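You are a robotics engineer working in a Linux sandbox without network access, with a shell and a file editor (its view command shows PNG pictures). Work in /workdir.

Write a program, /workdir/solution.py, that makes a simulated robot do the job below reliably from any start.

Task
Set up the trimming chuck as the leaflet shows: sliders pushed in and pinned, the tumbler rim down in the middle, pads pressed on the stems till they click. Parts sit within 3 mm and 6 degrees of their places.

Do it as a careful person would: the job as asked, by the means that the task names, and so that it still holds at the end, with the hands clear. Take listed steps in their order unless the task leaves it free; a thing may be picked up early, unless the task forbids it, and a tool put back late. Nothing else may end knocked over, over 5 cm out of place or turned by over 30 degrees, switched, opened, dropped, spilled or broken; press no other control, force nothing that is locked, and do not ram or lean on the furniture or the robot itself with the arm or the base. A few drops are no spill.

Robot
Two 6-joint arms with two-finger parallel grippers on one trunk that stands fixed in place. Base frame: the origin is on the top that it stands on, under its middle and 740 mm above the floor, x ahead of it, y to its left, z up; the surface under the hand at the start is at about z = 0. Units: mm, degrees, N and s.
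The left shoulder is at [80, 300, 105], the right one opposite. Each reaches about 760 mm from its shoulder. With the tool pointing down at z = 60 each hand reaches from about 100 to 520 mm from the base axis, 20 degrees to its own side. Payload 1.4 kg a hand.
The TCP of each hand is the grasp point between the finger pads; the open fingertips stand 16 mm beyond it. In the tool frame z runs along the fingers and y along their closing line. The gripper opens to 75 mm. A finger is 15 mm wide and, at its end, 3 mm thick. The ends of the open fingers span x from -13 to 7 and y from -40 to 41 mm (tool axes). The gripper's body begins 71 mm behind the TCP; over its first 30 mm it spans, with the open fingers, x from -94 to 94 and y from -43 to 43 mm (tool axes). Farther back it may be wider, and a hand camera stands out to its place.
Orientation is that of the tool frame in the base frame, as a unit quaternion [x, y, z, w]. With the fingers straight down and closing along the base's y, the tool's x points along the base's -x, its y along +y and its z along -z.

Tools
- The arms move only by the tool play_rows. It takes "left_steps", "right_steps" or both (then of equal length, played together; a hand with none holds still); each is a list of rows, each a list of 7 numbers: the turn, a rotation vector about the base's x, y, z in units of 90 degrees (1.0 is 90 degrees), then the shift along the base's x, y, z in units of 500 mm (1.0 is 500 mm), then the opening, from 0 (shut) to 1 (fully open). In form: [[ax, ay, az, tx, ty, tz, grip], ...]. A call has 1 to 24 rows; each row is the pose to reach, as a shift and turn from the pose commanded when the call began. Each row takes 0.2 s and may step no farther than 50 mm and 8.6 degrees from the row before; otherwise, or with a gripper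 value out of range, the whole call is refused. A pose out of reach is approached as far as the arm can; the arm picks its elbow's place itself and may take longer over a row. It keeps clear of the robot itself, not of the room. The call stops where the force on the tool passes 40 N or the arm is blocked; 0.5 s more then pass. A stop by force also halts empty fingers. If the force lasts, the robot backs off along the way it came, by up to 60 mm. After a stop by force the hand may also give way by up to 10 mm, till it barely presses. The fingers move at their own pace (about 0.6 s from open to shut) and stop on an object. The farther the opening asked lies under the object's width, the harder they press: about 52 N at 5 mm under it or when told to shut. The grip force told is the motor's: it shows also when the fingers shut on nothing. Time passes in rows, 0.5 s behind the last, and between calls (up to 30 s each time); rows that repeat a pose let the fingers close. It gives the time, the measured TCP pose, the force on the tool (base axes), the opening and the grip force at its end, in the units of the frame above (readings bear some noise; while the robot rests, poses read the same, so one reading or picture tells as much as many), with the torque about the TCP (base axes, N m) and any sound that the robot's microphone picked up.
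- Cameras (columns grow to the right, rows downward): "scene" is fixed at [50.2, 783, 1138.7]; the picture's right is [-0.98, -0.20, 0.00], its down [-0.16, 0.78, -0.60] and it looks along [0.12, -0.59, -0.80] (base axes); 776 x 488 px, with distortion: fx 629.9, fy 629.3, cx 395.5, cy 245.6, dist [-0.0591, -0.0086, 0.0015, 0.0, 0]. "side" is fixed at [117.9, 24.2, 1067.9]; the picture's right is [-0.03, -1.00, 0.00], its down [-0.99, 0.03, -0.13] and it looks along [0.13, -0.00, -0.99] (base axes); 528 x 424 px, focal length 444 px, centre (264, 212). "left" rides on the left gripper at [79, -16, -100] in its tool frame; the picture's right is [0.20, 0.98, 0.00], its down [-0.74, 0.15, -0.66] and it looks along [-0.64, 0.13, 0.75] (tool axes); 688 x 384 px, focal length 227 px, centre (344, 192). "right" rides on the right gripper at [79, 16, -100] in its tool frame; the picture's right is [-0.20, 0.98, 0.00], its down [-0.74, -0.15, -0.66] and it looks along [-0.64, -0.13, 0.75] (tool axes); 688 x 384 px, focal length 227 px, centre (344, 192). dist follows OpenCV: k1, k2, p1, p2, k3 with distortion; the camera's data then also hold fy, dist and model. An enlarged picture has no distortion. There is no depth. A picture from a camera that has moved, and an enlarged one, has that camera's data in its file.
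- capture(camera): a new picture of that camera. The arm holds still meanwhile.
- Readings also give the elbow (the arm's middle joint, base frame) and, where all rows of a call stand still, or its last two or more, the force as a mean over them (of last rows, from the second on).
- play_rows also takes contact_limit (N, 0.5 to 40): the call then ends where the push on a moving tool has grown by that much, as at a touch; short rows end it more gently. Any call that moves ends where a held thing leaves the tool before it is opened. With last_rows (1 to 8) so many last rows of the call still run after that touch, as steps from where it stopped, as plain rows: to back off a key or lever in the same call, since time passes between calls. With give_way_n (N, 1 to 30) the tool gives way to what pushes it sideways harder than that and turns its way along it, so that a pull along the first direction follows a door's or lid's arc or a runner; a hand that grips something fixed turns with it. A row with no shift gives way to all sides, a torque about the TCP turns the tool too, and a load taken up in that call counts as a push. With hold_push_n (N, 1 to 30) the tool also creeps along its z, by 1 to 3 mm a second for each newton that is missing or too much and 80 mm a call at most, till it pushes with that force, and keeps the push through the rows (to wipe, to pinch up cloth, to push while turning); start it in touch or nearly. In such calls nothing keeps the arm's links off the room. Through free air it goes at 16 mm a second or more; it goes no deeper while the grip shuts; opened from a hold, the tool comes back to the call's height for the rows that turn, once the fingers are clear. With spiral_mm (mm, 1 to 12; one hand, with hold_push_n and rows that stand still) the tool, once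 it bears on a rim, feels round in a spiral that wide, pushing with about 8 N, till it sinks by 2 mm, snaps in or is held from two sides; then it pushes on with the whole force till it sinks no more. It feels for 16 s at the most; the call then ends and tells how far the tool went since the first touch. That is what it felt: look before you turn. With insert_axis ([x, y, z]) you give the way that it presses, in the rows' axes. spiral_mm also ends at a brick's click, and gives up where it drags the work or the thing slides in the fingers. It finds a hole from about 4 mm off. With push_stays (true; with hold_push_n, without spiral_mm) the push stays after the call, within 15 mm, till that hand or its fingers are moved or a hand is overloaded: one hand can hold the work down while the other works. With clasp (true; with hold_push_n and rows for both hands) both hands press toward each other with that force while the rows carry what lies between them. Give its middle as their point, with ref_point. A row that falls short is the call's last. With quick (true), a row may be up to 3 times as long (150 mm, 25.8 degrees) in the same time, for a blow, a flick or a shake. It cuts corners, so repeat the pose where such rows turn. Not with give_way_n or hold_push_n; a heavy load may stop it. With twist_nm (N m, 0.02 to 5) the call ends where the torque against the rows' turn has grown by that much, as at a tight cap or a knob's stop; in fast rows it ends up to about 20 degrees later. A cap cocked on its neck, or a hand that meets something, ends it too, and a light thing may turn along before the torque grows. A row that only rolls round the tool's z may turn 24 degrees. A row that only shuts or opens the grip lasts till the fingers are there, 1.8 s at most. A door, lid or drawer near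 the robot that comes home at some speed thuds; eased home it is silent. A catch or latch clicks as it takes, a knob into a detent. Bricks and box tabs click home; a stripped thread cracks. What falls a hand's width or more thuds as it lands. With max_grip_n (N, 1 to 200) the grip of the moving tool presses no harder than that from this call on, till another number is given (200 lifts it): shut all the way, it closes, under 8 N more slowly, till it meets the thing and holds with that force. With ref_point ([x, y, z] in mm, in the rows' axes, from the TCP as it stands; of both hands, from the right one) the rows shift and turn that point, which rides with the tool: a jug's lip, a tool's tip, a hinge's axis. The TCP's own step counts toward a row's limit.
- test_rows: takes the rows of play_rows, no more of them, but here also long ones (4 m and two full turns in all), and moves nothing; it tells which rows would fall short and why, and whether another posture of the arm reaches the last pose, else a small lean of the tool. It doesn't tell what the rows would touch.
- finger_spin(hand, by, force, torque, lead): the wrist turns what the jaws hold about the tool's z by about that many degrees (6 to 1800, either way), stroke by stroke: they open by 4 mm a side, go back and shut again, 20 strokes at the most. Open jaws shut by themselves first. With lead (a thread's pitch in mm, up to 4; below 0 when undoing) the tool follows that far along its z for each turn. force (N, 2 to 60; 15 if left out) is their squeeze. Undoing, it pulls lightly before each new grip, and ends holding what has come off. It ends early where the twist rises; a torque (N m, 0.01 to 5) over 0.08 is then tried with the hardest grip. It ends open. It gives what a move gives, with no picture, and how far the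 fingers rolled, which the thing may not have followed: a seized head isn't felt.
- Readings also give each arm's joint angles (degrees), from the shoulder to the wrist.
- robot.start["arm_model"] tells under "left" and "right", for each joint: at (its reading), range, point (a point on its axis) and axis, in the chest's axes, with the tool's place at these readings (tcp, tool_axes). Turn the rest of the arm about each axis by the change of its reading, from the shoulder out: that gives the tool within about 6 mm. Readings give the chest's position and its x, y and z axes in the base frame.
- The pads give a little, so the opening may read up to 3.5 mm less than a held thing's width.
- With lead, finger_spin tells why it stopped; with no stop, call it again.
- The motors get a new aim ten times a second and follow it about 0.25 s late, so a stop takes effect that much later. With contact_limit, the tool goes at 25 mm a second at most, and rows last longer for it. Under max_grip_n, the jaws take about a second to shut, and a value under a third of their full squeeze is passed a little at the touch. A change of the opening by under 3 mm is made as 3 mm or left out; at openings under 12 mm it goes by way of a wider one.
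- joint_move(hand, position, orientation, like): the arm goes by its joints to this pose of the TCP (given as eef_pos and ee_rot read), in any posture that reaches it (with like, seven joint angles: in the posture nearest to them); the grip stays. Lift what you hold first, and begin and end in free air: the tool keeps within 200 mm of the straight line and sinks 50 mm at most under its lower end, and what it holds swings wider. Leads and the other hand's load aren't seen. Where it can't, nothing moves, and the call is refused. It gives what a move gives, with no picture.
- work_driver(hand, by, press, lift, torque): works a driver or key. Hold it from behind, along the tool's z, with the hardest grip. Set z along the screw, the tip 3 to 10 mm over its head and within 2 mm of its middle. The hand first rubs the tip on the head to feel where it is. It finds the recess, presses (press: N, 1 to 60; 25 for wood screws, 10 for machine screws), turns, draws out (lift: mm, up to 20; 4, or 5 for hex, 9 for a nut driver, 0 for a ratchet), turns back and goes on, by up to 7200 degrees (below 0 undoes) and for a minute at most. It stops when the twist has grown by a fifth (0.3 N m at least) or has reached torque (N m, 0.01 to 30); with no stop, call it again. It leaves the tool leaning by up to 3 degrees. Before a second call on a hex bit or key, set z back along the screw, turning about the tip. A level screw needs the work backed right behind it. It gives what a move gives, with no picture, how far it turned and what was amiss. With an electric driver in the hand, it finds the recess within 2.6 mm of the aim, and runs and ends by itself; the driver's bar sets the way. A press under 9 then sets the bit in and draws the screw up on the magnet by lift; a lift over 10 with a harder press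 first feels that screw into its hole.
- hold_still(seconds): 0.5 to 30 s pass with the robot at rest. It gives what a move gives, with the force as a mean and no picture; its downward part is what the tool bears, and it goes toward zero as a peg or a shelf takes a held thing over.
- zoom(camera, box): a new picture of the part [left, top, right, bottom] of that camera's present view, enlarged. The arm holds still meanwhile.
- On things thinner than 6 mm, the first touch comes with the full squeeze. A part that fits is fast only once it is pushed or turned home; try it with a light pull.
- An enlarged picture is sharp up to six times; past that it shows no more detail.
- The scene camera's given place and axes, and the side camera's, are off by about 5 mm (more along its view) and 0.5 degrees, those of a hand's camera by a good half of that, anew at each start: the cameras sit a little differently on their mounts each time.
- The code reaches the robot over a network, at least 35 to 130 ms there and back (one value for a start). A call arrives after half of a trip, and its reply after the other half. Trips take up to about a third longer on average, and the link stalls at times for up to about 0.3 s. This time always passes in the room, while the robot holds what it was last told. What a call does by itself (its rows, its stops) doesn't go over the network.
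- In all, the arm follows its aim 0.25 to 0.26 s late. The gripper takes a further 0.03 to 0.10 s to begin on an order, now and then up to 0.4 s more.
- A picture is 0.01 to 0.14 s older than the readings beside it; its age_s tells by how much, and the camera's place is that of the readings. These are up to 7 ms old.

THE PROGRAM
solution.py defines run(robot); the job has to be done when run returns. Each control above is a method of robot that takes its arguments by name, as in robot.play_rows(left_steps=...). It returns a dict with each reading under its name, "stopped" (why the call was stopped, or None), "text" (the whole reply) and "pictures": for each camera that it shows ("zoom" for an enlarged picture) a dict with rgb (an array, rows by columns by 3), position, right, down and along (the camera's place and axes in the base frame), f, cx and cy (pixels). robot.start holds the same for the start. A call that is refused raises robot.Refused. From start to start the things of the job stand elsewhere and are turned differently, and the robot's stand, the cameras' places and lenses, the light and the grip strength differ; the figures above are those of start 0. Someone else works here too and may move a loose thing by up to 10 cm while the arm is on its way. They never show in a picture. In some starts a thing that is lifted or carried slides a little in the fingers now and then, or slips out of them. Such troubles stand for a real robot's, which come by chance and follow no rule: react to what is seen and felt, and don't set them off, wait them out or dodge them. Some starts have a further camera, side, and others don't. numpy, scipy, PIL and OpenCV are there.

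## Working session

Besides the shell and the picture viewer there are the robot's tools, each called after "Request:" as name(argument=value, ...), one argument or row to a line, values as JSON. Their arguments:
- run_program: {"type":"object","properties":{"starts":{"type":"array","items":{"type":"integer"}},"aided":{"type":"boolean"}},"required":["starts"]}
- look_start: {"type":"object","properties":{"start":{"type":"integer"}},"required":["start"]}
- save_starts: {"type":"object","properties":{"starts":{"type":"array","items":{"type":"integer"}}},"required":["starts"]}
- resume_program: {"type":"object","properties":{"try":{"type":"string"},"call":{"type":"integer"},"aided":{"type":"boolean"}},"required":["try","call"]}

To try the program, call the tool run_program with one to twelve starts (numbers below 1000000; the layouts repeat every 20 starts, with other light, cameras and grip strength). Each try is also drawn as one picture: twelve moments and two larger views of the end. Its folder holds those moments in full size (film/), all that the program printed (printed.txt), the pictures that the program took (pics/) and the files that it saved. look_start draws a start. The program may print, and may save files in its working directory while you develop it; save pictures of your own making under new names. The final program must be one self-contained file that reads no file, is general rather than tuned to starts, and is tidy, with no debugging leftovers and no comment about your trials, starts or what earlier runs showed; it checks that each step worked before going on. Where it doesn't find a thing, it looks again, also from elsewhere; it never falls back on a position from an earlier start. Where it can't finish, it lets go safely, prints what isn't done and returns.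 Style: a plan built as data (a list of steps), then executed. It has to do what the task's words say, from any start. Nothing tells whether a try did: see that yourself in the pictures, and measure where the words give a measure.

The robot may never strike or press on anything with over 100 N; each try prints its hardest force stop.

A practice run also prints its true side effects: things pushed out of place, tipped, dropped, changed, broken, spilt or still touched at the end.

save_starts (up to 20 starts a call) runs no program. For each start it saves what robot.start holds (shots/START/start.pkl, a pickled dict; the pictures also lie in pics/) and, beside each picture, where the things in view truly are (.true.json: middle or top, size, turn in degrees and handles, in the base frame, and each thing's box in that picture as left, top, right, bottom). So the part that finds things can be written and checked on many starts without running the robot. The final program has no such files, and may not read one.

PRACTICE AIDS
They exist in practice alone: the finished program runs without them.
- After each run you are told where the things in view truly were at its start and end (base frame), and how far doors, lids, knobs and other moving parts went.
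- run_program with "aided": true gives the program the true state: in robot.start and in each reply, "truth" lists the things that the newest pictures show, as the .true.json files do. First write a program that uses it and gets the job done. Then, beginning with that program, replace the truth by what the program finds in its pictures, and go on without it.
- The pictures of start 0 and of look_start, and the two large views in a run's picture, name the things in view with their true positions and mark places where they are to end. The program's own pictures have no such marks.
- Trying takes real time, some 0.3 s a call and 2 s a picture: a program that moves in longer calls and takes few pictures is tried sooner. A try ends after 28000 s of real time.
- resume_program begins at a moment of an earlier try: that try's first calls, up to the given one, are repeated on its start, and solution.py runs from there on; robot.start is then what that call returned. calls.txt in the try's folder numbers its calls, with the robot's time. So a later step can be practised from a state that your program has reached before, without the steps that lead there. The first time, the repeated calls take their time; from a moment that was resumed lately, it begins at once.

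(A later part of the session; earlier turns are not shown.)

```bash
cd /workdir; cat src/c_shapes.py src/c_xparts.py src/f_arm.py
```

```text
# ---------------------------------------------------------------- the fixture
# Every place below is in the fixture's frame: on the table under the plate's middle, x along a channel.

BOARD_TOP, PLATE_TOP, CHANNEL_FLOOR = 12.0, 28.0, 35.8
CHANNELS = [pose(about(Z, 120 * k)) for k in range(3)]
BOARD_HALF = np.array([139.2, 308.7])


def fixture_shape():
    board = box(BOARD_HALF[0] * np.array([-1, 1]), BOARD_HALF[1] * np.array([-1, 1]), (0, 11.8))
    racks = [box((-33, 103), (252, 278), (12, 27.8)), box((-26, 106), (-191, -159), (12, 25.8))]
    plate = np.vstack([circle(120, 12, 32), circle(120, 27, 32), circle(119, PLATE_TOP, 32)])
    blocks = [board, plate] + racks
    edges = [edge for edge in box_edges(board) if edge[0][2] > 1] + box_edges(racks[0]) + box_edges(racks[1])
    for radius, z in ((120, 27), (119, PLATE_TOP), (31.9, 39.9), (30.4, 39.9)):
        edges += loop(circle(radius, z, 64))
    lane = [box((32, 116.8), (-21, 21), (PLATE_TOP, CHANNEL_FLOOR))]
    lane_edges = [((116.8, -21, PLATE_TOP), (116.8, 21, PLATE_TOP)), ((116.8, -15.4, 35.8), (116.8, 15.4, 35.8))]
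    lane_edges += loop(circle(3.5, CHANNEL_FLOOR, 12) + [74, 0, 0])
    for s in (-1, 1):
        wall = [(15.4 * s, 35.8), (18 * s, 40.4), (21 * s, 40.4), (21 * s, PLATE_TOP)]
        lane += [np.array([(x, y, z) for x in (60, 116.8) for y, z in wall]),
                 box((32, 60), (15.4 * s, 21 * s), (35.8, 40.4)), box((32, 60), (11.8 * s, 21 * s), (40.4, 43.5))]
        lane_edges += [((60 if z > PLATE_TOP else 32, y, z), (116.8, y, z)) for y, z in wall]
        lane_edges += [((116.8, 21 * s, PLATE_TOP), (116.8, 21 * s, 40.4)), ((32, 21 * s, PLATE_TOP), (32, 21 * s, 43.5))]
        lane_edges += loop(np.array([(32, 11.8 * s, 43.5), (60, 11.8 * s, 43.5), (60, 21 * s, 43.5), (32, 21 * s, 43.5)]))
    for channel in CHANNELS:
        blocks += [carry(channel, block) for block in lane]
        edges += [carry(channel, edge) for edge in lane_edges]
    lines = [edge for radius in (50, 70, 90, 110) for edge in loop(circle(radius, 28.1, 28))]
    return Shape(blocks, edges, lines, spacing=2.9)


def plate_shades():
    """Points on and round the plate, and how light each looks."""
    points = np.vstack([circle(r, PLATE_TOP, count, 7) for r, count in
                        ((15, 6), (46, 24), (64, 36), (82, 48), (98, 48), (111, 48), (127, 48), (135, 48))])
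    lanes = [carry(inverse(channel), points) for channel in CHANNELS]
    in_lane = np.any([(lane[:, 0] > 32) & (abs(lane[:, 1]) < 21) for lane in lanes], 0)
    on_board = np.hypot(points[:, 0], points[:, 1]) > 120
    points[:, 2] = np.select([on_board, in_lane], [BOARD_TOP, CHANNEL_FLOOR], PLATE_TOP)
    return points, np.select([on_board, in_lane], [0.2, 0.0], 1.0)


def ground_under(points):
    """The height of the table, the board or the plate."""
    on_board = (abs(points[..., :2]) < BOARD_HALF).all(-1)
    return np.where(np.hypot(points[..., 0], points[..., 1]) < 120, PLATE_TOP, BOARD_TOP * on_board)


FIXTURE = fixture_shape()
PLATE_SHADES = plate_shades()
RING = Shape([np.vstack([circle(32, PLATE_TOP, 16), circle(32, 40, 16)])])
TABLE = Shape([box((-900, 900), (-1200, 1200), (-40, 0))])
CAMERA_POLE = Shape([np.vstack([circle(54, 0, 12), circle(54, 50, 12), circle(38, 110, 12)]),
                     np.vstack([circle(30, 110, 12), circle(30, 500, 12) - 90 * X])])
ARM_BASE = Shape([np.vstack([box((-38, 38), (-102, 102), (0,)), circle(38, 70, 12)])])


# ---------------------------------------------------------------- the leaflet
# Its origin is the middle of the sheet's foot; the sheet leans back along x.

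def on_sheet(across, up):
    return np.stack(np.broadcast_arrays(0.469 * np.asarray(up), 210.0 - across, 0.883 * np.asarray(up) + 1), -1)


DRAWINGS = [(58.5 + 101 * k, 192, 34, 0.5 if k else 0.3) for k in range(4)] + [
    (58.5, 54, 34, 0.6), (159.5, 51, 34, 0.6), (260.5, 68, 34, 0.1), (361.5, 66, 46, 0.0)]


def leaflet_shape():
    sheet = on_sheet(np.array([0, 420, 420, 0]), [0, 0, 297, 297])
    lines = [on_sheet(np.array([8, 412]), up) for up in (8, 138.5, 269)]
    lines += [on_sheet(8 + 101 * k, [8, 269]) for k in range(5)]
    return Shape([np.vstack([sheet, sheet[:2] + [193, 0, 0]])], loop(sheet), lines, spacing=4)


def leaflet_shades():
    """Points on the sheet and on the table before it, and how light each looks."""
    across, up = (a.ravel() for a in np.meshgrid(np.arange(5, 420, 14.0), np.arange(4, 240, 14.0)))
    shades = np.ones(len(up))
    for x, y, height, shade in DRAWINGS:
        shades[np.hypot((across - x) / 46, (up - y) / height) < 1] = shade
    table = np.array(list(itertools.product((-4, -10), np.arange(-205, 210, 10.0), (0,))))
    return np.vstack([on_sheet(across, up), table]), np.r_[shades, np.full(len(table), 0.5)]


LEAFLET = leaflet_shape()
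LEAFLET_SHADES = leaflet_shades()


# ---------------------------------------------------------------- the hand, in its tool frame

FULL_OPENING, FINGERTIP = 75.0, 16.3
FINGER_SECTIONS = [(FINGERTIP, -4.4, 0, 2.7), (-11, -29, 0.8, 7.6), (-40, -58, 2.4, 20), (-54, -95, 3, 28), (-70, -95, 3, 30)]
FINGER = [np.vstack([box((back, 7), (inner, outer), (z,)) for z, back, inner, outer in pair])
          for pair in zip(FINGER_SECTIONS, FINGER_SECTIONS[1:])]
PALM = [box((-95, 8), (-48, 48), (-108, -70)), np.vstack([circle(32, z, 8) - [44, 0, 0] for z in (-108, -150)])]


def on_both_fingers(points, opening):
    points = np.asarray(points, float) + [0, opening / 2, 0]
    return [points, points * [1, -1, 1]]


@functools.lru_cache(None)
def hand_shape(opening):
    return Shape([block for section in FINGER for block in on_both_fingers(section, opening)] + PALM)


def open_fingers():
    """The outline that a hand's camera sees of its fully open fingers."""
    outline = [(7, 22.97, -48), (7, 7.63, -11.1), (7, 2.72, FINGERTIP), (7, 0, FINGERTIP), (-4.4, 0, FINGERTIP),
               (-19, 0.11, 0), (-39.4, 1.62, -22), (-57.9, 3.0, -40)]
    edges = [edge for finger in on_both_fingers(outline, FULL_OPENING) for edge in zip(finger, finger[1:])]
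    return Shape([box((-1, 1), (-1, 1), (200, 201))], edges, spacing=0.75)


OPEN_FINGERS = open_fingers()
FINGER_SKIN = np.vstack([skin(section, 3.5 if k == 0 else 8) for k, section in enumerate(FINGER)])
PALM_SKIN = np.vstack([skin(block, 12) for block in PALM])
CAMERA_SKIN = np.vstack([skin(box((66, 99), (-31, 0), (-124, -90)), 12), np.linspace((-15, 0, -135), (70, -16, -115), 8)])


@functools.lru_cache(None)
def hand_skin(side, opening):
    """Points all over a hand, and the room that each needs round it."""
    camera = CAMERA_SKIN * [1, 1 if side == "left" else -1, 1]
    points = np.vstack(on_both_fingers(FINGER_SKIN, opening) + [PALM_SKIN, camera])
    return points, np.interp(points[:, 2], [-70, -11, FINGERTIP], [7, 2.5, 1])


# ---------------------------------------------------------------- the parts
# Each part's origin is the middle of its foot, with z up as it sits in the chuck.

def slider_shape():
    def flange(z):
        return np.array([(-27, -13, z), (-24, -15, z), (27, -15, z), (27, 15, z), (-24, 15, z), (-27, 13, z)], float)

    deck, tower = box((-3.2, 27), (-11, 11), (3.8, 7.8)), box((-27, -3.2), (-11, 11), (3.8, 28))
    edges = loop(flange(0)) + loop(flange(3.8))[:5] + list(zip(flange(0), flange(3.8))) + box_edges(tower)
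    edges += [edge for edge in box_edges(deck) if edge[1][0] > 0]
    edges += loop(circle(3.8, 7.8, 12) + [PIN_HOLE, 0, 0])
    return Shape([np.vstack([flange(0), flange(3.8)]), deck, tower], edges, spacing=0.94)


def leanings(*tilts, spins=(0,)):
    """Rotations that tip a part by each tilt towards all sides."""
    return [about(Z, side) @ about(Y, tilt) @ about(Z, spin - side) for tilt in tilts for spin in spins
            for side in (range(0, 360, 15 if tilt > 60 else 45) if tilt % 180 else (0,))]


class Hold:
    """One way to take a part: the tool's pose in the part's frame, the width there, and how unwelcome it is.

    In an askew hold the part may turn as the fingers close, so it serves only to put the part down elsewhere."""

    def __init__(self, tool, width, cost, askew=False):
        self.tool, self.width, self.cost, self.askew = tool, width, cost, askew


def holds_at(point, width, spins=(0,), cost=0.0):
    """Holds that pinch a part at a point, leaning by all angles about the closing line, deep or at the fingertips."""
    return [Hold(hand_pose(point, spin, lean) @ pose(None, -np.array(contact)), width, cost + extra + (lean / 30) ** 2)
            for spin in spins for lean in (*range(-170, 181, 10), -135, -55, -45, 45, 55, 135)
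            for contact, extra in (((-1, 0, 7.5), 0), ((1, 0, 11.5), 1.5))]


def askew_holds(point, width):
    """Holds that pinch a square post over its corners."""
    return [Hold(hand_pose(point, spin, lean) @ pose(None, (-1, 0, -9.5)), width, 4 + (lean / 30) ** 2, askew=True)
            for spin in range(0, 360, 30) if spin % 90 for lean in range(-40, 41, 10)]


def holds_by_faces(point, width):
    """Holds that pinch a round part along its axis."""
    return [Hold(pose(about(X, side), point) @ pose(TOOL_DOWN, (-1, 0, 4)), width, 3.0) for side in (90, -90)]


class Kind:
    """What all parts of one sort share.

    tint: how surely a pixel has their colour, from the logarithms of red over green and green over blue.
    rests: the ways in which they may lie.  seats: their places in the chuck.  racked: their places in a rack.
    On the way to a seat they come down from rise, are guided over the last depth, and then slide inward.
    pushes: the forces to try till they are home."""

    def __init__(self, name, shape, tint, rests, holds, seats, rise, depth, pushes,
                 slide=0.0, clicks=False, painted=None, racked=(), round=True, squeeze=200):
        self.name, self.shape, self.tint, self.rests, self.seats = name, shape, tint, rests, seats
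        self.rise, self.depth, self.slide, self.pushes, self.clicks = rise, depth, slide, pushes, clicks
        self.painted, self.racked, self.round, self.squeeze = painted or shape, racked, round, squeeze
        self.spins = np.array([pose(about(Z, spin)) for spin in (YAWS if round else (0,))])
        self.skin = np.vstack([skin(block.corners[::1 if len(block.corners) < 20 else 2], 5) for block in shape.blocks])
        self.holds = [hold for hold in holds
                      if shape.gap(carry(hold.tool, np.vstack(on_both_fingers(FINGER_SKIN, hold.width)))).min() > -2.5]

    def way_out(self, seat):
        """The shift that frees a part from a seat."""
        return self.slide * self.seats[seat][:3, 0] if self.slide else self.depth * Z


def in_channels(radius, z):
    return [channel @ pose(None, (radius, 0, z)) for channel in CHANNELS]


STEM_HOLE, PIN_HOLE, SLIDER_HOME = -18.0, 15.0, 59.0
PIN_HEAD = [(9, 15), (9, 31), (7, 33)]
PAD_PROFILE = [(14.85, 0), (16.85, 2), (16.85, 18), (14.85, 20)]
YAWS = range(0, 360, 15)

SLIDER = Kind("slider", slider_shape(), round=False,
              tint=lambda u, v: -0.4 - u - v,
              rests=leanings(0, 22, spins=YAWS) + [about(Z, yaw) @ about(axis, tilt) for yaw in YAWS for axis, tilt in
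                                                   ((X, 99), (X, -99), (Y, -90), (Y, 146))],
              holds=holds_at((-15, 0, 20), 22, (0, 180)) + holds_at((-15.1, 0, 20.5), 23.8, (90, 270), 0.7)
              + askew_holds((-15, 0, 21), 32),
              seats=in_channels(SLIDER_HOME, CHANNEL_FLOOR), rise=20, depth=4.6, slide=33, pushes=(8, 8, 10, 12))
PIN = Kind("pin", turned_shape([[(2, 0), (3, 1), (3, 15)], PIN_HEAD], [(3, 1)] + PIN_HEAD),
           painted=turned_shape([PIN_HEAD], []),
           tint=lambda u, v: np.minimum(u - 0.33, (0.55 * u - v) * 1.5),
           rests=leanings(0, 25, 70, 90, 180), holds=holds_at((0, 0, 27.5), 18),
           racked=[pose(None, (x, 265, 12.8)) for x in (90, 35, -20)],
           seats=in_channels(SLIDER_HOME + PIN_HOLE, 28.8), rise=30, depth=15, pushes=(8, 13, 18))
STEM = Kind("stem", turned_shape([[(5, 0), (6, 1), (6, 48)], [(4, 48), (4, 59), (3, 60)]],
                                 [(6, 1), (6, 48), (4, 48), (4, 59), (3, 60)]),
            tint=None, rests=leanings(0, 90), holds=holds_at((0, 0, 39), 12),
            racked=[pose(None, (x, -175, 11.9)) for x in (90, 40, -10)],
            seats=in_channels(SLIDER_HOME + STEM_HOLE, 43.7), rise=36, depth=20, pushes=(8, 13, 18))
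TUMBLER = Kind("tumbler", turned_shape([[(28, 0), (21.2, 83), (19.3, 85)]], [(28, 0), (21.2, 83), (19.3, 85)], 1.5),
               tint=lambda u, v: np.minimum(np.minimum(u - 0.34, v - 0.6 * u), 0.8 - v),
               rests=leanings(0, 16, 95, 180), squeeze=18,
               holds=holds_at((0, 0, 68), 45.5) + holds_at((0, 0, 54), 47.5, cost=0.5),
               seats=[pose(None, (0, 0, PLATE_TOP))], rise=86, depth=36, pushes=(3, 5))
PAD = Kind("pad", turned_shape([PAD_PROFILE], [(4.5, 0)] + PAD_PROFILE),
           tint=lambda u, v: (v - 1.2 * u - 0.45) / 2,
           rests=leanings(0, 20, 40, 90, 140, 180), holds=holds_at((0, 0, 12.5), 33) + holds_by_faces((0, 0, 10), 20),
           seats=in_channels(SLIDER_HOME + STEM_HOLE, 91.7), rise=30, depth=12, pushes=(14, 20, 26, 32), clicks=True)
KINDS = [SLIDER, PIN, STEM, TUMBLER, PAD]


class Part:
    """One part: where it lies and the views that tell so, or which arm holds it and how."""

    def __init__(self, kind, at, merit, views):
        self.kind, self.at, self.merit, self.views = kind, at, merit, views
        self.holder, self.in_hand, self.width, self.askew = None, None, None, False
        self.seat, self.clicked = None, False

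    def place(self):
        return self.holder.tool() @ self.in_hand if self.holder else self.at

    def middle(self):
        return carry(self.place(), self.kind.shape.middle)

    def corners(self):
        return carry(self.place(), self.kind.shape.corners)

    def doubt(self):
        return 0.0 if self.seat is not None else 1.5 if self.merit > 0.72 else 5.0

    def skin_in_hand(self):
        return carry(self.in_hand, self.kind.skin)


# ---------------------------------------------------------------- moving an arm

PARKED = {"left": np.radians([30, -22, 20, -24, 0, 0]), "right": np.radians([-30, -22, 20, -24, 0, 0])}


class Setback(Exception):
    """A move that didn't go as meant; the step that made it may be tried again."""


def joint_friction(q):
    """How far each joint usually trails its command while it turns."""
    return np.radians([0.3, 0.05, 0.1, 0.45, 0.42, 0.42] + [0, 0.8, 0.6, 0.3, 0, 0] * abs(gravity_levers(q)))


class Arm:
    """One arm: q is what its joints read, meant is where they should be, and aim is their command.

    The joints are soft and stick, so each is commanded past its goal by what it is known to trail."""

    STIFFNESS = np.array([80, 80, 80, 10, 10, 10.0])
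    ROCKING = 1.4 * np.array([1, 1, -1, 1, -1, -1])

    def __init__(self, robot, side):
        self.robot, self.side = robot, side
        self.calibration = Calibration(side)
        self.trim = HERE
        self.cast = np.zeros(2)
        self.grip = FULL_OPENING
        self.load = None
        self.mishaps = []
        self.sag, self.sense = np.zeros(6), np.zeros(6)
        self.read(robot.start)
        self.aim = self.meant = self.q

    def read(self, reply):
        told = pose(Rotation.from_quat(reply[self.side + "_ee_rot"]).as_matrix(), reply[self.side + "_eef_pos"])
        q = joints_for(self.side, told)
        self.q = q if np.isfinite(q).all() else self.q
        self.opening = reply[self.side + "_opening"]
        if self.load and any(sound in str(reply.get("heard")) for sound in ("click", "snap")):
            self.load.clicked = True
        self.reply = reply

    def tool(self, q=None):
        return self.trim @ self.calibration.links(self.q if q is None else q)[2]

    def camera(self):
        return self.tool() @ self.calibration.mount

    def width(self):
        """The true gap between the fingers."""
        return self.load.width if self.load and not self.load.askew else self.opening

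    def still_holds(self):
        return self.opening > self.load.width / 2

    def is_parked(self):
        return abs(self.q - PARKED[self.side]).max() < 0.1

    def joints(self, tool, margin=1.5):
        """The readings for a tool pose, or None where the arm can't take it."""
        q = self.calibration.joints(inverse(self.trim) @ tool)
        return q if slack(self.side, q) > margin else None

    def line(self, goal, step):
        """Readings along a straight move of the tool."""
        start = self.tool(self.meant)
        distance, degrees = apart(start, goal)
        count = int(max(distance / step, degrees / 4)) + 1
        path = [self.joints(between(start, goal, (k + 1) / count), 0) for k in range(count)]
        if any(q is None for q in path):
            raise Setback(f"the {self.side} arm can't reach")
        return path

    def rebase(self, rise=0.0):
        """Commands the arm to where it stands, so that its command is known again."""
        aim = self.q - np.radians([0, rise, 0, 0, 0, 0])
        told = tool_at(self.side, aim)
        try:
            self.read(self.robot.joint_move(hand=self.side, position=told[:3, 3].tolist(),
                                            orientation=Rotation.from_matrix(told[:3, :3]).as_quat().tolist()))
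        except self.robot.Refused:
            print(f"The {self.side} arm goes on from its last command.")
        self.aim = self.meant = aim

    def rows_between(self, start, end):
        for count in itertools.count(int(abs(end - start).max() / 0.12) + 1):
            rows = np.linspace(start, end, count + 1)
            tools = [tool_at(self.side, row) for row in rows]
            if (np.array([apart(a, b) for a, b in zip(tools, tools[1:])]) < (40, 7)).all():
                return list(rows[1:])

    def play(self, aims, pressing=False, **options):
        """Commands the joints through these angles, in rows that are short enough. Only a press may end blocked."""
        rows, last = [], self.aim
        for aim in np.clip(aims, *JOINT_RANGE[self.side].T):
            rows += self.rows_between(last, aim)
            last = aim
        for first in range(0, len(rows), 24):
            start = tool_at(self.side, self.aim)
            steps = [[*turn_vector(p @ inverse(start)) / (math.pi / 2), *(p[:3, 3] - start[:3, 3]) / 500,
                      self.grip / FULL_OPENING] for p in (tool_at(self.side, row) for row in rows[first:first + 24])]
            self.read(self.robot.play_rows(**{self.side + "_steps": np.array(steps).tolist()}, **options))
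            self.aim = rows[first:first + 24][-1]
            if self.reply["stopped"]:
                reason = self.reply["stopped"]
                self.rebase()
                if pressing and "blocked" in reason:
                    return
                raise Setback(f"the {self.side} arm was stopped: {reason}")

    def follow(self, path, rest=1, lead=0.0):
        """Moves along joint angles, and waits some rows at their end."""
        aims = []
        for q in path:
            moving = abs(q - self.meant) > math.radians(0.08)
            self.sense = np.where(moving, np.sign(q - self.meant), self.sense)
            self.meant = np.where(moving, q, self.meant)
            aims.append(q + self.sag + joint_friction(q) * self.sense + lead)
        self.play(aims + aims[-1:] * rest)

    def glide(self, goal, step=10, rest=1):
        self.follow(self.line(goal, step), rest)

    def approach(self, goal, point, trust):
        """Comes down on a goal with a slight turn about a point, and gives by how much it misses that point.

        All joints slide all the way, so they always end on the same side of their play and friction.
        The miss is made up for from now on, by the share that trust gives."""
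        end = self.line(goal, math.inf)[-1]
        axes = self.calibration.links(end)[1]
        twists = [np.radians([pitch, 1.2, roll]) @ axes[3:] for pitch in (0, 1.2, -1.2) for roll in (1.2, -1.2)]
        starts = [q for q in (self.joints(moved(goal, np.r_[twist, 8 * Z], point), 0) for twist in twists) if q is not None]
        start = max(starts, key=lambda q: min(0.016, *abs(end - q) * [1.8, 1, 1, 1, 1, 1]), default=end)
        self.follow([start, start, *np.linspace(start, end, 8)[1:]])
        self.sag = self.sag + trust * np.clip(end - self.q, -0.012, 0.012)
        print('     approach',carry(self.tool() @ inverse(goal), point) - point,np.degrees(end-start))  #DBG
        return carry(self.tool() @ inverse(goal), point) - point

    def settle(self, goal, point, tolerance):
        """Comes down on a goal again and again till a point that rides with the tool is near enough."""
        for attempt in range(5):
            miss = self.approach(goal, point, 0.45 if attempt < 2 else 0.3)
            if math.hypot(miss[0], miss[1]) < tolerance * (1 + attempt / 5) and abs(miss[2]) < tolerance + 1.5:
                break

    def lead_for(self, force, point):
        """How far to command each joint past its place so that the tool pushes at a point with a force."""
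        points, axes, _ = self.calibration.links(self.q)
        return np.cross(axes, point - points) @ force / 1000 / self.STIFFNESS

    def short_of(self, goal, along):
        return (goal[:3, 3] - self.tool()[:3, 3]) @ unit(along)

    def press(self, goal, point, push, bearing=0.0):
        """Pushes at a point in the tool frame with a force, rocking a little, and keeps to the force's line through a goal."""
        self.meant = self.line(shifted(goal, -self.short_of(goal, push) * unit(push)), math.inf)[-1]
        self.sense = np.zeros(6)
        steady = self.meant + self.sag + self.lead_for(push + bearing, carry(self.tool(), point))
        rise = np.linspace(self.aim, steady, int(abs(steady - self.aim).max() / 0.02) + 2)[1:]
        self.play([*rise, *(steady + sign * self.ROCKING * joint_friction(self.q) for sign in (1, -1, 1, -1, 0.5, 0))], True)
        print('     press %.1f N short %.1f'%(np.linalg.norm(push),self.short_of(goal,push)),self.tool()[:3,3]-goal[:3,3],self.reply[self.side+'_ft_force'],self.reply.get('heard'))  #DBG
        return self.short_of(goal, push)

    def relax(self):
        """Takes the push off the tool where it stands."""
        self.meant, self.sense = self.q, np.zeros(6)
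        self.play(list(np.linspace(self.aim, self.q, int(abs(self.aim - self.q).max() / 0.03) + 2)[1:]))

    def set_grip(self, opening, **options):
        self.grip = float(np.clip(opening, 0, FULL_OPENING))
        self.play([self.aim] * 3, **options)
```

```bash
cd /workdir; cat src/h_cell.py
```

```text
# ---------------------------------------------------------------- the robot at its table

UNSEEN = Shape([box((-300, 170), (-480, 480), (0, 98))])
SEARCH_GRID = np.array(list(itertools.product(np.arange(-275, 180, 35.0), np.arange(-455, 440, 35.0), (24,))))
FIRST_VIEWS = [(320, 90, 45), (300, 200, 30), (270, 40, 55), (350, 150, 60), (230, 150, 30), (300, 0, 70)]


class Cell:
    """The arms, and what is known of the things on the table."""

    def __init__(self, robot):
        self.robot = robot
        self.arms = [Arm(robot, "left"), Arm(robot, "right")]
        self.parts = [Part(STEM, at, 0.5, []) for at in STEM.racked]
        self.leaflet = pose(None, (145, 0, 0))
        self.unseen, self.last_loss = SEARCH_GRID, None
        self.wary = True

    def of_kind(self, kind):
        return [part for part in self.parts if part.kind is kind]

    def loose(self, kind):
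        return [part for part in self.of_kind(kind) if part.seat is None and not part.holder]

    def seated(self, kind, seat):
        return next((part for part in self.of_kind(kind) if part.seat == seat), None)

    def obstacles(self, *without, blanket=False):
        feet = [arm.calibration.foot() * [1, 1, 0] for arm in self.arms if arm.calibration.sightings]
        placed = [(TABLE, HERE, 0), (FIXTURE, HERE, 0), (RING, HERE, 0), (LEAFLET, self.leaflet, 4)]
        base = next(arm.calibration.base for arm in self.arms if arm.calibration.sightings)
        placed += [(ARM_BASE, pose(base[:3, :3], foot), 0) for foot in feet]
        placed.append((CAMERA_POLE, pose(base[:3, :3], np.mean(feet, 0) - 60 * base[:3, 0]) if len(feet) == 2 else base, 0))
        placed += [(part.kind.shape, part.at, part.doubt()) for part in self.parts if not part.holder and part not in without]
        return Obstacles(placed + [(UNSEEN, HERE, 0)] * (self.wary or blanket))

    def travel(self, arm, goal, rest=1):
        """Takes an arm through free air to these readings; the other arm makes way first."""
        for other in self.arms:
            if other is not arm:
                self.park(other)
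        self.swing(arm, goal, rest)

    def park(self, arm):
        if not arm.is_parked():
            self.swing(arm, PARKED[arm.side], 0)

    def swing(self, arm, goal, rest):
        path = route(arm, goal, self.obstacles(), self.obstacles(blanket=True))
        if path is None:
            arm.mishaps.append(arm.tool(goal))
            raise Setback(f"no free way for the {arm.side} arm")
        arm.trim, arm.sag = HERE, np.zeros(6)
        arm.follow(path, rest)

    def screened(self, view, *without):
        """A view that knows what may stand in front of these parts."""
        parts = [(part.kind.shape, part.place(), 0.3) for part in self.parts if part not in without]
        return view.behind(view.hand, (LEAFLET, self.leaflet, 0), *parts)

    def placed(self, view, arm):
        view.camera, view.cast = arm.camera(), arm.cast
        view.hand = (hand_shape(round(arm.width())), arm.tool(), 1.0)
        return self.screened(view)

    def picture(self, arm, box=None):
        if box is None:
            return self.placed(View(self.robot.capture(camera=arm.side)["pictures"][arm.side]), arm)
        return self.placed(View(self.robot.zoom(camera=arm.side, box=box)["pictures"]["zoom"]), arm)

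    def close_up(self, arm, wide, points):
        """An enlarged picture of the part of a wide one that holds these points."""
        pixels = wide.project(points)
        size = np.array([wide.width, wide.height])
        half = size * np.clip((np.ptp(pixels, axis=0) / size).max() * 0.6, 1 / 12, 0.5)
        middle = np.clip((pixels.min(0) + pixels.max(0)) / 2, half, size - half)
        return self.picture(arm, np.r_[middle - half, middle + half].round().astype(int).tolist())

    def look(self, arm, closely=None):
        """A wide picture, and an enlarged one of some points if asked; the fixture in them tells where the hand is."""
        views = [self.picture(arm)]
        if closely is not None:
            views.append(self.close_up(arm, views[0], closely))
        guess = views[0].camera
        prior = np.linalg.inv(4 * arm.calibration.doubt(arm.q))
        for reaches in ([5, 3, 2], [12, 9, 6, 4, 3, 2]):
            fit = fit_edges(FIXTURE, HERE, views[:1], prior, reaches, guess[:3, 3])
            if fit.support > 0.68:
                break
        else:
            start = climb(functools.partial(shade_match, views[0], PLATE_SHADES), HERE, guess[:3, 3], 1.5, 5)
            other = fit_edges(FIXTURE, start, views[:1], prior / 4, [6, 4, 3, 2], guess[:3, 3], HERE)
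            fit = other if other.count > max(400, 1.2 * fit.count) else fit
        if fit.count > 80 and fit.support > 0.55:
            if closely is not None:
                fit = fit_edges(FIXTURE, fit.at, views, prior, [4, 2.5], guess[:3, 3], HERE)
            camera = inverse(fit.at) @ guess
            arm.calibration.learn(arm.q, camera, fit.information)
            arm.trim = camera @ inverse(arm.calibration.camera(arm.q)[0])
            views = [self.placed(view, arm) for view in views]
        LOG.append(dict(what='look',side=arm.side,q=arm.q,views=views,fit=fit,guess=guess,reply=arm.reply,tool=arm.tool(),width=arm.width(),n=self.robot.n,parts=[(p.kind.name,p.place(),p.merit,p.seat,bool(p.holder)) for p in self.parts]))  #DBG
        return views

    def vantage(self, point, distance, arms=None, avoid=(), watch=None):
        """An arm, and readings at which its camera sees the point from about this far below the tool.

        It keeps to other headings than the tool poses to avoid, and sees as much as it can of a part to watch."""
        def hidden(eye):
            points = carry(watch.at, watch.kind.skin[::3])
            return np.any([part.kind.shape.hides(carry(inverse(part.at), points), carry(inverse(part.at), eye), -0.5)
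                           for part in self.parts if part is not watch], 0).mean()

        options = []
        for arm, heading, lean in itertools.product(arms or self.arms, range(0, 360, 15), (-15, -5, 5, 15, 25, 35)):
            tool = hand_pose(point, heading, lean)
            for farther in (0, 25, 50):
                q = arm.joints(shifted(tool, -(distance + farther) * tool[:3, 2]))
                if q is not None and not any(apart(arm.tool(q), other)[1] < 40 for other in avoid):
                    cost = abs(q - arm.q).sum() + abs(q[5]) / 2 + abs(lean) / 12 + farther / 20 + 2 / slack(arm.side, q)
                    cost += 20 * hidden(carry(arm.tool(q), arm.calibration.mount[:3, 3])) if watch else 0
                    options.append((cost + 1.5 * arm.is_parked(), arm, q))
        obstacles = self.obstacles()
        for _, arm, q in sorted(options, key=lambda option: option[0])[:120]:
            if obstacles.hand_room(arm, q, arm.grip) >= 8:
                return arm, q
        return None, None

    def meet_fixture(self, arm):
        """Finds the fixture with an arm's camera, and learns how the arm and the camera truly stand."""
        s = 1 if arm.side == "left" else -1
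        for x, y, heading in FIRST_VIEWS:
            arm.follow([joints_for(arm.side, hand_pose((x, s * y, 155), -s * heading, 8))])
            view = self.picture(arm)
            fit = find_fixture(view.behind(view.hand))
            if fit.support > 0.62 and fit.count > 600:
                break
        else:
            raise Setback("the chuck plate was not found")
        camera = inverse(fit.at) @ arm.camera()
        yaw = about(Z, -math.degrees(math.atan2(fit.at[1, 0], fit.at[0, 0])))
        arm.calibration.restart(pose(yaw, -yaw @ fit.at[:3, 3] * [1, 1, 0]))
        arm.calibration.learn(arm.q, camera, fit.information)
        wides, fingers = [], []
        for point in (None, (-40, 70 * s, 28), (30, 10 * s, 28), (-70, -10 * s, 28)):
            if point is not None:
                q = self.vantage(point, 115, [arm], [view.camera @ inverse(arm.calibration.mount) for view in wides])[1]
                if q is None:
                    continue
                self.swing(arm, q, 1)
            wide, close = self.look(arm, carry(arm.tool(), box((7,), (-52, 52), (-25, 25))))
            wides.append(wide)
            fingers.append(close.behind())
            fingers[-1].camera = camera_mount(arm.side)
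            fit = find_fingers(fingers)
            arm.calibration.mount = inverse(fit.at) @ camera_mount(arm.side)
            arm.calibration.solve()
        print('fingers %.2f'%fit.support,(inverse(fit.at)@camera_mount(arm.side))[:3,3]-camera_mount(arm.side)[:3,3])  #DBG
        if fit.support < 0.5:
            raise Setback(f"the {arm.side} camera doesn't show its fingers")
        arm.cast = plate_colour(wides)
        for view in wides:
            view.cast = arm.cast
        return wides

    def get_bearings(self):
        """Calibrates both arms on the fixture, and finds the leaflet."""
        for arm in self.arms:
            arm.rebase(4)
            arm.follow([PARKED[arm.side]], 0)
        wides = []
        for arm in self.arms:
            wides += self.meet_fixture(arm)
            if arm is self.arms[0]:
                self.park(arm)
        self.leaflet = find_leaflet([view.behind(view.hand) for view in wides]).at
        for view in wides[1:4] + wides[5:]:
            self.notice(view)
            self.unseen = self.unseen[~self.covered(view, 330)]

    # ------------------------------------------------------------ keeping track of the parts

    def notice(self, view, *studied):
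        """Brings the loose parts up to date with a wide picture."""
        for kind in KINDS:
            if kind.tint is None:
                continue
            verdicts = {part: self.verdict(part, view) for part in self.loose(kind) if part not in studied}
            doubted = [part for part, verdict in verdicts.items() if verdict != "fine"]
            for pixel in patches(kind, self.screened(view, *doubted)):
                known = next((part for part in doubted if covers(kind, part.at, view, pixel)), None)
                self.identify(kind, view, pixel, known, 3)
                doubted = [part for part in doubted if part is not known]
            for part in doubted:
                if verdicts[part] == "gone":
                    print('   gone',kind.name,part.middle())  #DBG
                    self.forget(part)
            surplus = len(self.of_kind(kind)) - len(kind.seats)
            if surplus > 0:
                weakest = sorted(self.loose(kind), key=lambda part: part.merit + (part in studied))[:surplus]
                self.parts = [part for part in self.parts if part not in weakest or part.merit > 0.65]

    def verdict(self, part, view):
        """What a view says of a loose part: that it is fine, gone, or worth a new fit."""
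        distance = distance_to(view, part.middle())
        if distance > 380 or not view.inside(view.project(part.middle()), 8):
            return "fine"
        agreement, share = colour_agreement(part.kind, part.at, self.screened(view, part))
        if share < 0.6:
            return "fine"
        news = all(angle(part.middle() - view.camera[:3, 3], part.middle() - old.camera[:3, 3]) > 20
                   or distance < 0.8 * distance_to(old, part.middle()) for old in part.views)
        unsure = part.merit < 0.75 or not is_upright(part.at)
        return "gone" if agreement < 0.2 else "unsure" if agreement < 0.5 or (unsure and news) else "fine"

    def identify(self, kind, view, pixel, known, tries):
        """Fits a part to a patch of its colour, along with its earlier views where it hasn't moved since."""
        views = [view]
        guesses = guesses_for(kind, self.screened(view, known), pixel, tries)
        at, score = best_fit(kind, guesses + [known.at] if known else guesses, [self.screened(view, known)])
        if known and known.views:
            both = views + sorted(known.views, key=lambda old: distance_to(old, known.middle()) / old.f ** 0.5)[:2]
            joint_at, joint_score = best_fit(kind, [at, known.at, *guesses], [self.screened(v, known) for v in both])
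            if joint_score > score - 0.17:
                at, score, views = joint_at, joint_score, both
        print('   id',kind.name,'known' if known else 'new',carry(at,kind.shape.middle).round(),'tilt %.0f merit %.2f views %d'%(angle(at[:3,2],Z),score,len(views)))  #DBG
        if known:
            if score > min(0.45, known.merit):
                known.at, known.merit, known.views = at, score, views
        elif score > 0.45 and all(offset(kind, at, part.place())[0] > kind.painted.radius for part in self.of_kind(kind)):
            self.parts.append(Part(kind, at, score, views))

    def forget(self, part):
        """Gives a part up as lost; the search for it will begin where it last was."""
        self.unseen, self.last_loss = SEARCH_GRID, part.middle()
        self.parts.remove(part)

    def spot_stems(self, arm, wide):
        """Looks closely at whatever may be a stem in a wide picture; bare steel has no colour to go by."""
        for guesses in stem_guesses(self.screened(wide)):
            if self.missing([STEM]):
                close = self.close_up(arm, wide, carry(guesses[0], 1.3 * (STEM.shape.corners - 7 * Z)))
                at, score = best_fit(STEM, guesses, [close])
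                print('   stem?',carry(at,STEM.shape.middle).round(),'tilt %.0f merit %.2f'%(angle(at[:3,2],Z),score))  #DBG
                if score > 0.7 and all(offset(STEM, at, part.place())[0] > 10 for part in self.of_kind(STEM)):
                    self.parts.append(Part(STEM, at, score, [close]))

    def missing(self, kinds):
        return [kind for kind in kinds if sum(part.merit >= 0.5 for part in self.of_kind(kind)) < len(kind.seats)]

    def search(self, kinds):
        """Looks round till all parts of these kinds are known: first at the board, or where one was lost."""
        while self.missing(kinds) and len(self.unseen):
            beyond = (np.maximum(abs(self.unseen[:, :2]) - BOARD_HALF, 0) if self.last_loss is None
                      else (self.unseen - self.last_loss)[:, :2])
            weights = np.exp(-np.linalg.norm(beyond, axis=1) / 70)
            spacing = np.linalg.norm(self.unseen[:, None] - self.unseen, axis=2)
            best = (np.exp(-(spacing / 90) ** 2) @ weights).argmax()
            point = self.unseen[best]
            self.unseen = self.unseen[spacing[best] > 30]
            arm, q = self.vantage(point, 125)
            print('  search',point,arm and arm.side,len(self.unseen),[k.name for k in self.missing(kinds)])  #DBG
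            if arm:
                self.travel(arm, q)
                wide = self.look(arm)[0]
                self.notice(wide)
                if self.missing([STEM]):
                    self.spot_stems(arm, wide)
                self.unseen = self.unseen[~self.covered(wide, 250 if self.missing([STEM]) else 330)]

    def covered(self, view, distance):
        """Which of the places yet to be searched a view shows from near enough."""
        return self.screened(view).shows(self.unseen, 14) & (np.linalg.norm(self.unseen - view.camera[:3, 3], axis=1) < distance)

    def study(self, arm, part):
        """Looks closely at a part that lies before the hand; tells whether it is there, and forgets it if not."""
        kind = part.kind
        wide, close = self.look(arm, carry(pose(None, part.middle()), box(*[np.array([-1, 1]) * (0.6 * kind.shape.radius + 8)] * 3)))
        at, score = best_fit(kind, [part.at], [self.screened(close, part)])
        if kind.tint is None and score < 0.75:
            guesses = [guess for guesses in stem_guesses(self.screened(close, part)) for guess in guesses]
            at, score = best_fit(kind, [at, *guesses], [self.screened(close, part)])
        if kind.tint is None or score > 0.74 and is_upright(at):
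            part.at, part.merit, part.views = at, score - 0.15 * (kind.tint is None), [close]
        else:
            part.merit = min(part.merit, 0.4)
            for view in (close, wide):
                pixel = next((p for p in patches(kind, self.screened(view, part)) if covers(kind, part.at, view, p)), None)
                if pixel is not None and part.merit < 0.7:
                    self.identify(kind, view, pixel, part, 7)
        seat = seat_entered(kind, part.at)
        home = seat is not None and not differ(kind, part.at, kind.seats[seat], 2.2, 4.5) and (part.clicked or not kind.clicks)
        part.seat = seat if home else None
        print('   study',kind.name,part.middle(),'tilt %.0f merit %.2f'%(angle(part.at[:3,2],Z),part.merit),'first %.2f'%score,'' if seat is None else 'seat %d %s %s %.1f'%(seat,home,(inverse(kind.seats[seat])@part.at)[:3,3],offset(kind,part.at,kind.seats[seat])[1]))  #DBG
        LOG[-1]['fitted']=[(kind.name,part.at)]  #DBG
        if part.merit <= 0.5:
            self.forget(part)
        self.notice(wide, part)
        return part in self.parts
```

```bash
cd /workdir; cat src/i_plan.py src/k_main.py
```

```text
# ---------------------------------------------------------------- choosing a grasp

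STANDOFF, LIFT, APPROACH_GAP, RELEASE_GAP = 48.0, 30.0, 15.0, 9.0
PLATE_SPOTS = [[(-76, 0)]]
BOARD_SPOTS = [[(-95, 150), (-95, 215), (-25, 185), (45, 185), (-95, 275)],
               [(-95, -150), (-95, -215), (-25, -250), (45, -250), (-95, -275)]]


def drawn_back(tool, mm):
    return shifted(tool, -mm * tool[:3, 2])


def motion(kind, at, goal):
    """The motion that takes a part from one pose to another, with no needless turn of a round part about its axis."""
    if not kind.round:
        return goal @ inverse(at)
    rotation = onto(at[:3, 2], goal[:3, 2])
    return pose(rotation, goal[:3, 3] - rotation @ at[:3, 3])


def strain(arm, tools, opening):
    """How awkward each of these poses is for an arm; endless where it can't take it or the hand would meet the ground."""
    q = arm.calibration.joints(tools)
    spare = slack(arm.side, q)
    able = (spare > 3) & (tools[:, 2, 2] < -0.3)
    corners = hand_shape(round(opening)).corners @ tools[able, :3, :3].transpose(0, 2, 1) + tools[able, None, :3, 3]
    able[able] = (corners[..., 2] > ground_under(corners) + 1).all(1)
    cost = 5 / np.maximum(spare, 1) + 3 * (1 + tools[:, 2, 2]) + abs(q[:, 4:]) @ (1 / 2, 1 / 3) + 4 * np.maximum(0, -q[:, 2] - 0.6)
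    for mishap in arm.mishaps:
        alike = (tools[:, :3, :3] * mishap[:3, :3]).sum((1, 2)) > 2.8
        cost += np.exp(-np.linalg.norm(tools[:, :3, 3] - mishap[:3, 3], axis=1) / 40) * (1.5 + 2.5 * alike)
    return np.where(able, cost, math.inf)


def tightness(arm, tools, width, gap, obstacles, leeway=0.0):
    """How cramped the hand is at worst: open by a gap in each pose, and shut in the first; endless where it doesn't fit."""
    room = 6.0
    for tool, opening in [(tool, width + gap) for tool in tools] + [(tools[0], width)]:
        q = arm.calibration.joints(tool)
        room = obstacles.hand_room(arm, q, opening, enough=room) if slack(arm.side, q) > 2 - leeway else -math.inf
        if room < -leeway:
            return math.inf
    return 5 / (max(room, 0) + 1)


class Choice:
    """Tool poses to choose from, each with what it costs; their room is checked only when it matters."""

    def __init__(self, costs, check):
        self.costs, self.check = costs, check
        self.bound = costs.min(initial=math.inf)

    def best(self):
        """The least cost, and the number of the pose that has it."""
        best = (math.inf, -1)
        for k in np.argsort(self.costs)[:60]:
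            if self.costs[k] + 1 < best[0]:
                best = min(best, (self.costs[k] + self.check(k), k))
        return best


class Goal:
    """Where a part is to be put: it comes down on the landing, is then moved to at, and rests as settled once let go."""

    def __init__(self, at, rise, depth=0.0, seat=None, landing=None, settled=None, cost=0.0):
        self.at, self.rise, self.depth, self.seat, self.cost = at, rise, depth, seat, cost
        self.landing = at if landing is None else landing
        self.settled = at if settled is None else settled

    def way(self):
        """Some shifts from the goal that lie on the way to it."""
        slide = (self.landing - self.at)[:3, 3]
        return [0 * Z, slide + self.rise * Z, slide + self.rise / 2 * Z] + [slide, slide / 2] * bool(slide.any())


def seat_goal(kind, seat):
    at = kind.seats[seat]
    return Goal(at, kind.rise, kind.depth, seat, shifted(at, kind.slide * at[:3, 0]))


def resting(kind, rotation, spot):
    """The pose in which a part, turned so, touches the ground with its middle over a spot."""
    place = np.r_[spot, 0] - rotation @ kind.shape.middle
    place[2] = ground_under(np.array(spot)) - (kind.shape.corners @ rotation[2]).min()
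    return pose(rotation, place)


class Grasp:
    def __init__(self, cost, arm, part, hold, tool, goal):
        self.cost, self.arm, self.part, self.hold, self.tool, self.goal = cost, arm, part, hold, tool, goal


class Planner:
    """Finds ways to move one part among the others."""

    def __init__(self, cell, part):
        self.arms, self.part, self.kind = cell.arms, part, part.kind
        self.obstacles = cell.obstacles(part)
        self.others = [other for other in cell.parts if other is not part]

    def free(self, goals):
        """The goals that no loose part blocks."""
        def blocks(other, goal):
            if other.seat is not None or np.linalg.norm(other.middle() - goal.at[:3, 3]) > 160:
                return False
            points = np.vstack([carry(goal.at, self.kind.skin) + shift for shift in goal.way()])
            return other.kind.shape.gap(carry(inverse(other.at), points)).min() < 1.5

        return [goal for goal in goals if not any(blocks(other, goal) for other in self.others)]

    def ways_to_take(self, arm, hold, at):
        tools = at @ self.kind.spins @ hold.tool

        def check(k):
            way = [drawn_back(tools[k], mm) for mm in (0, 12, 28, STANDOFF)] + [shifted(tools[k], LIFT * Z)]
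            return tightness(arm, way, hold.width, APPROACH_GAP, self.obstacles)

        return tools, Choice(strain(arm, tools, hold.width + APPROACH_GAP), check)

    def ways_to_put(self, arm, hold, goals):
        spins = self.kind.spins
        tools = (np.reshape([goal.at for goal in goals], (-1, 1, 4, 4)) @ (spins @ hold.tool)).reshape(-1, 4, 4)
        goals = np.repeat(goals, len(spins))

        def check(k):
            way = [shifted(tools[k], shift) for shift in goals[k].way()] + [drawn_back(tools[k], mm) for mm in (15, 35)]
            return tightness(arm, way, hold.width, RELEASE_GAP, self.obstacles, 1.2 * bool(self.part.holder))

        costs = [math.inf if hold.askew and goal.depth else goal.cost for goal in goals]
        return tools, goals, Choice(costs + strain(arm, tools, hold.width + RELEASE_GAP), check)

    def puts(self, goals):
        """For each arm and hold that may serve, the ways to put the part at one of these goals."""
        goals = self.free(goals)
        puts = [(arm, hold, *self.ways_to_put(arm, hold, goals)[1:]) for arm in self.arms for hold in self.kind.holds]
        return [put for put in puts if put[-1].bound < math.inf]

    def grasp(self, at, puts):
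        """The handiest way to take the part from a pose so that the same hold serves to put it down, or None."""
        options = [(arm, hold, goals, put, *self.ways_to_take(arm, hold, at)) for arm, hold, goals, put in puts]
        bounds = [hold.cost + put.bound + take.bound for _, hold, _, put, _, take in options]
        least, best = math.inf, None
        for k in np.argsort(bounds):
            arm, hold, goals, put, tools, take = options[k]
            if bounds[k] + 2 < least and take.best[0] < math.inf and hold.cost + take.best[0] + put.best[0] < least:
                least = hold.cost + take.best[0] + put.best[0]
                best = Grasp(least, arm, self.part, hold, tools[take.best[1]], goals[put.best[1]])
        return best

    def straight_to(self, goals):
        return self.grasp(self.part.at, self.puts(goals))

    def by_stopovers(self, goals):
        """A grasp that takes the part to a place from which it gets to one of the goals in one move, or in two; or None."""
        puts = self.puts(goals)
        for _ in range(2):
            stopovers, onward = self.stopovers(PLATE_SPOTS + BOARD_SPOTS), {}
            for goal in stopovers:
                key = (goal.settled[:3, 2 * self.kind.round:].round(2) + 0).tobytes()
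                if key not in onward:
                    onward[key] = self.grasp(goal.settled, puts)
                goal.cost += onward[key].cost / 2 if onward[key] else math.inf
            puts = self.puts([goal for goal in stopovers if goal.cost < math.inf])
            grasp = self.grasp(self.part.at, puts)
            if grasp:
                return grasp
        return None

    def stopovers(self, areas, rests=None):
        """Places to put the part for a while: its rack, and the freest spot of each area, the nearer to upright the better."""
        kind = self.kind
        middles = np.array([other.middle()[:2] for other in self.others] + [(1000, 0)])
        goals = [Goal(at, LIFT, 14.0) for at in kind.racked]
        for spots in areas:
            spot = max(spots, key=lambda spot: min(np.linalg.norm(middles - spot, axis=1).min(), 110))
            for rest in rests or [rest for rest in kind.rests[::1 if kind.round else 2] if rest[2, 2] > -0.3]:
                rights_itself = rest[2, 2] > 0.7 and not kind.racked
                settled = resting(kind, onto(rest[:, 2], Z) @ rest if rights_itself else rest, spot)
                if rests or rights_itself or abs(rest[2, 2]) < 0.4:
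                    goals.append(Goal(resting(kind, rest, spot), LIFT, settled=settled, cost=angle(rest[:, 2], Z) / 20))
        return goals


def assign(planners, goals):
    """The handiest grasp out of the best way to share some parts out among these goals, or None."""
    grasps = {(planner, goal): planner.straight_to([goal]) for planner in planners for goal in goals}
    count = min(len(planners), len(goals))
    sharings = [[grasps[pair] for pair in zip(some, order)] for some in itertools.combinations(planners, count)
                for order in itertools.permutations(goals, count)]
    best = min(sharings, key=lambda sharing: sum(grasp.cost if grasp else 25 for grasp in sharing))
    return min(filter(None, best), key=lambda grasp: grasp.cost, default=None)


# ---------------------------------------------------------------- the plan

class Step:
    """A piece of the job: what it is called, how to work at it, and how to tell that it is done."""

    def __init__(self, name, work, is_done, goes=10):
        self.name, self.work, self.is_done, self.goes = name, work, is_done, goes


LEAFLET_ORDER = [(SLIDER, "push slider {} in"), (PIN, "pin slider {}"), (STEM, "set stem {} in its slider"),
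                 (TUMBLER, "set the tumbler rim down in the middle"), (PAD, "press pad {} on till it clicks")]


def mounted(kind, count, cell):
    return len(kind.seats) - len(cell.free_seats(kind)) >= count


def make_plan():
    return [
        Step("find the chuck and the parts", Fitter.take_stock, lambda cell: not cell.wary, goes=3),
        *(Step(words.format(count), functools.partial(Fitter.mount, kind=kind), functools.partial(mounted, kind, count))
          for kind, words in LEAFLET_ORDER for count in range(1, len(kind.seats) + 1)),
        Step("check the chuck", Fitter.review, lambda cell: cell.reviewed, goes=4),
        Step("take the hands clear", Fitter.withdraw, lambda cell: all(arm.is_parked() for arm in cell.arms), goes=4),
    ]


def execute(cell, plan):
    """Works at the first step that isn't done, till all are done or one has used up its goes."""
    while True:
        step = next((step for step in plan if not step.is_done(cell)), None)
        if step is None or step.goes == 0:
            return
        step.goes -= 1
        try:
            if cell.upset:
                cell.recover()
                cell.upset = False
            step.work(cell)
        except Exception as trouble:
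            if not isinstance(trouble,Setback): import traceback; print(' ',traceback.format_exc()[-700:])  #DBG
            print(f"Trouble with '{step.name}': {trouble}")
            cell.upset = True
        if not cell.upset and not cell.wary: checkpoint(cell,str(cell.robot.n))  #DBG


def run(robot):
    cell, plan = Fitter(robot), make_plan()
    cell = restore(robot) or cell  #DBG
    execute(cell, plan)
    undone = [step.name for step in plan[:-1] if not step.is_done(cell)]
    execute(cell, plan[-1:])
    undone += [step.name for step in plan[-1:] if not step.is_done(cell)]
    print("Not done: " + "; ".join(undone) if undone else "The chuck is set up.")
```

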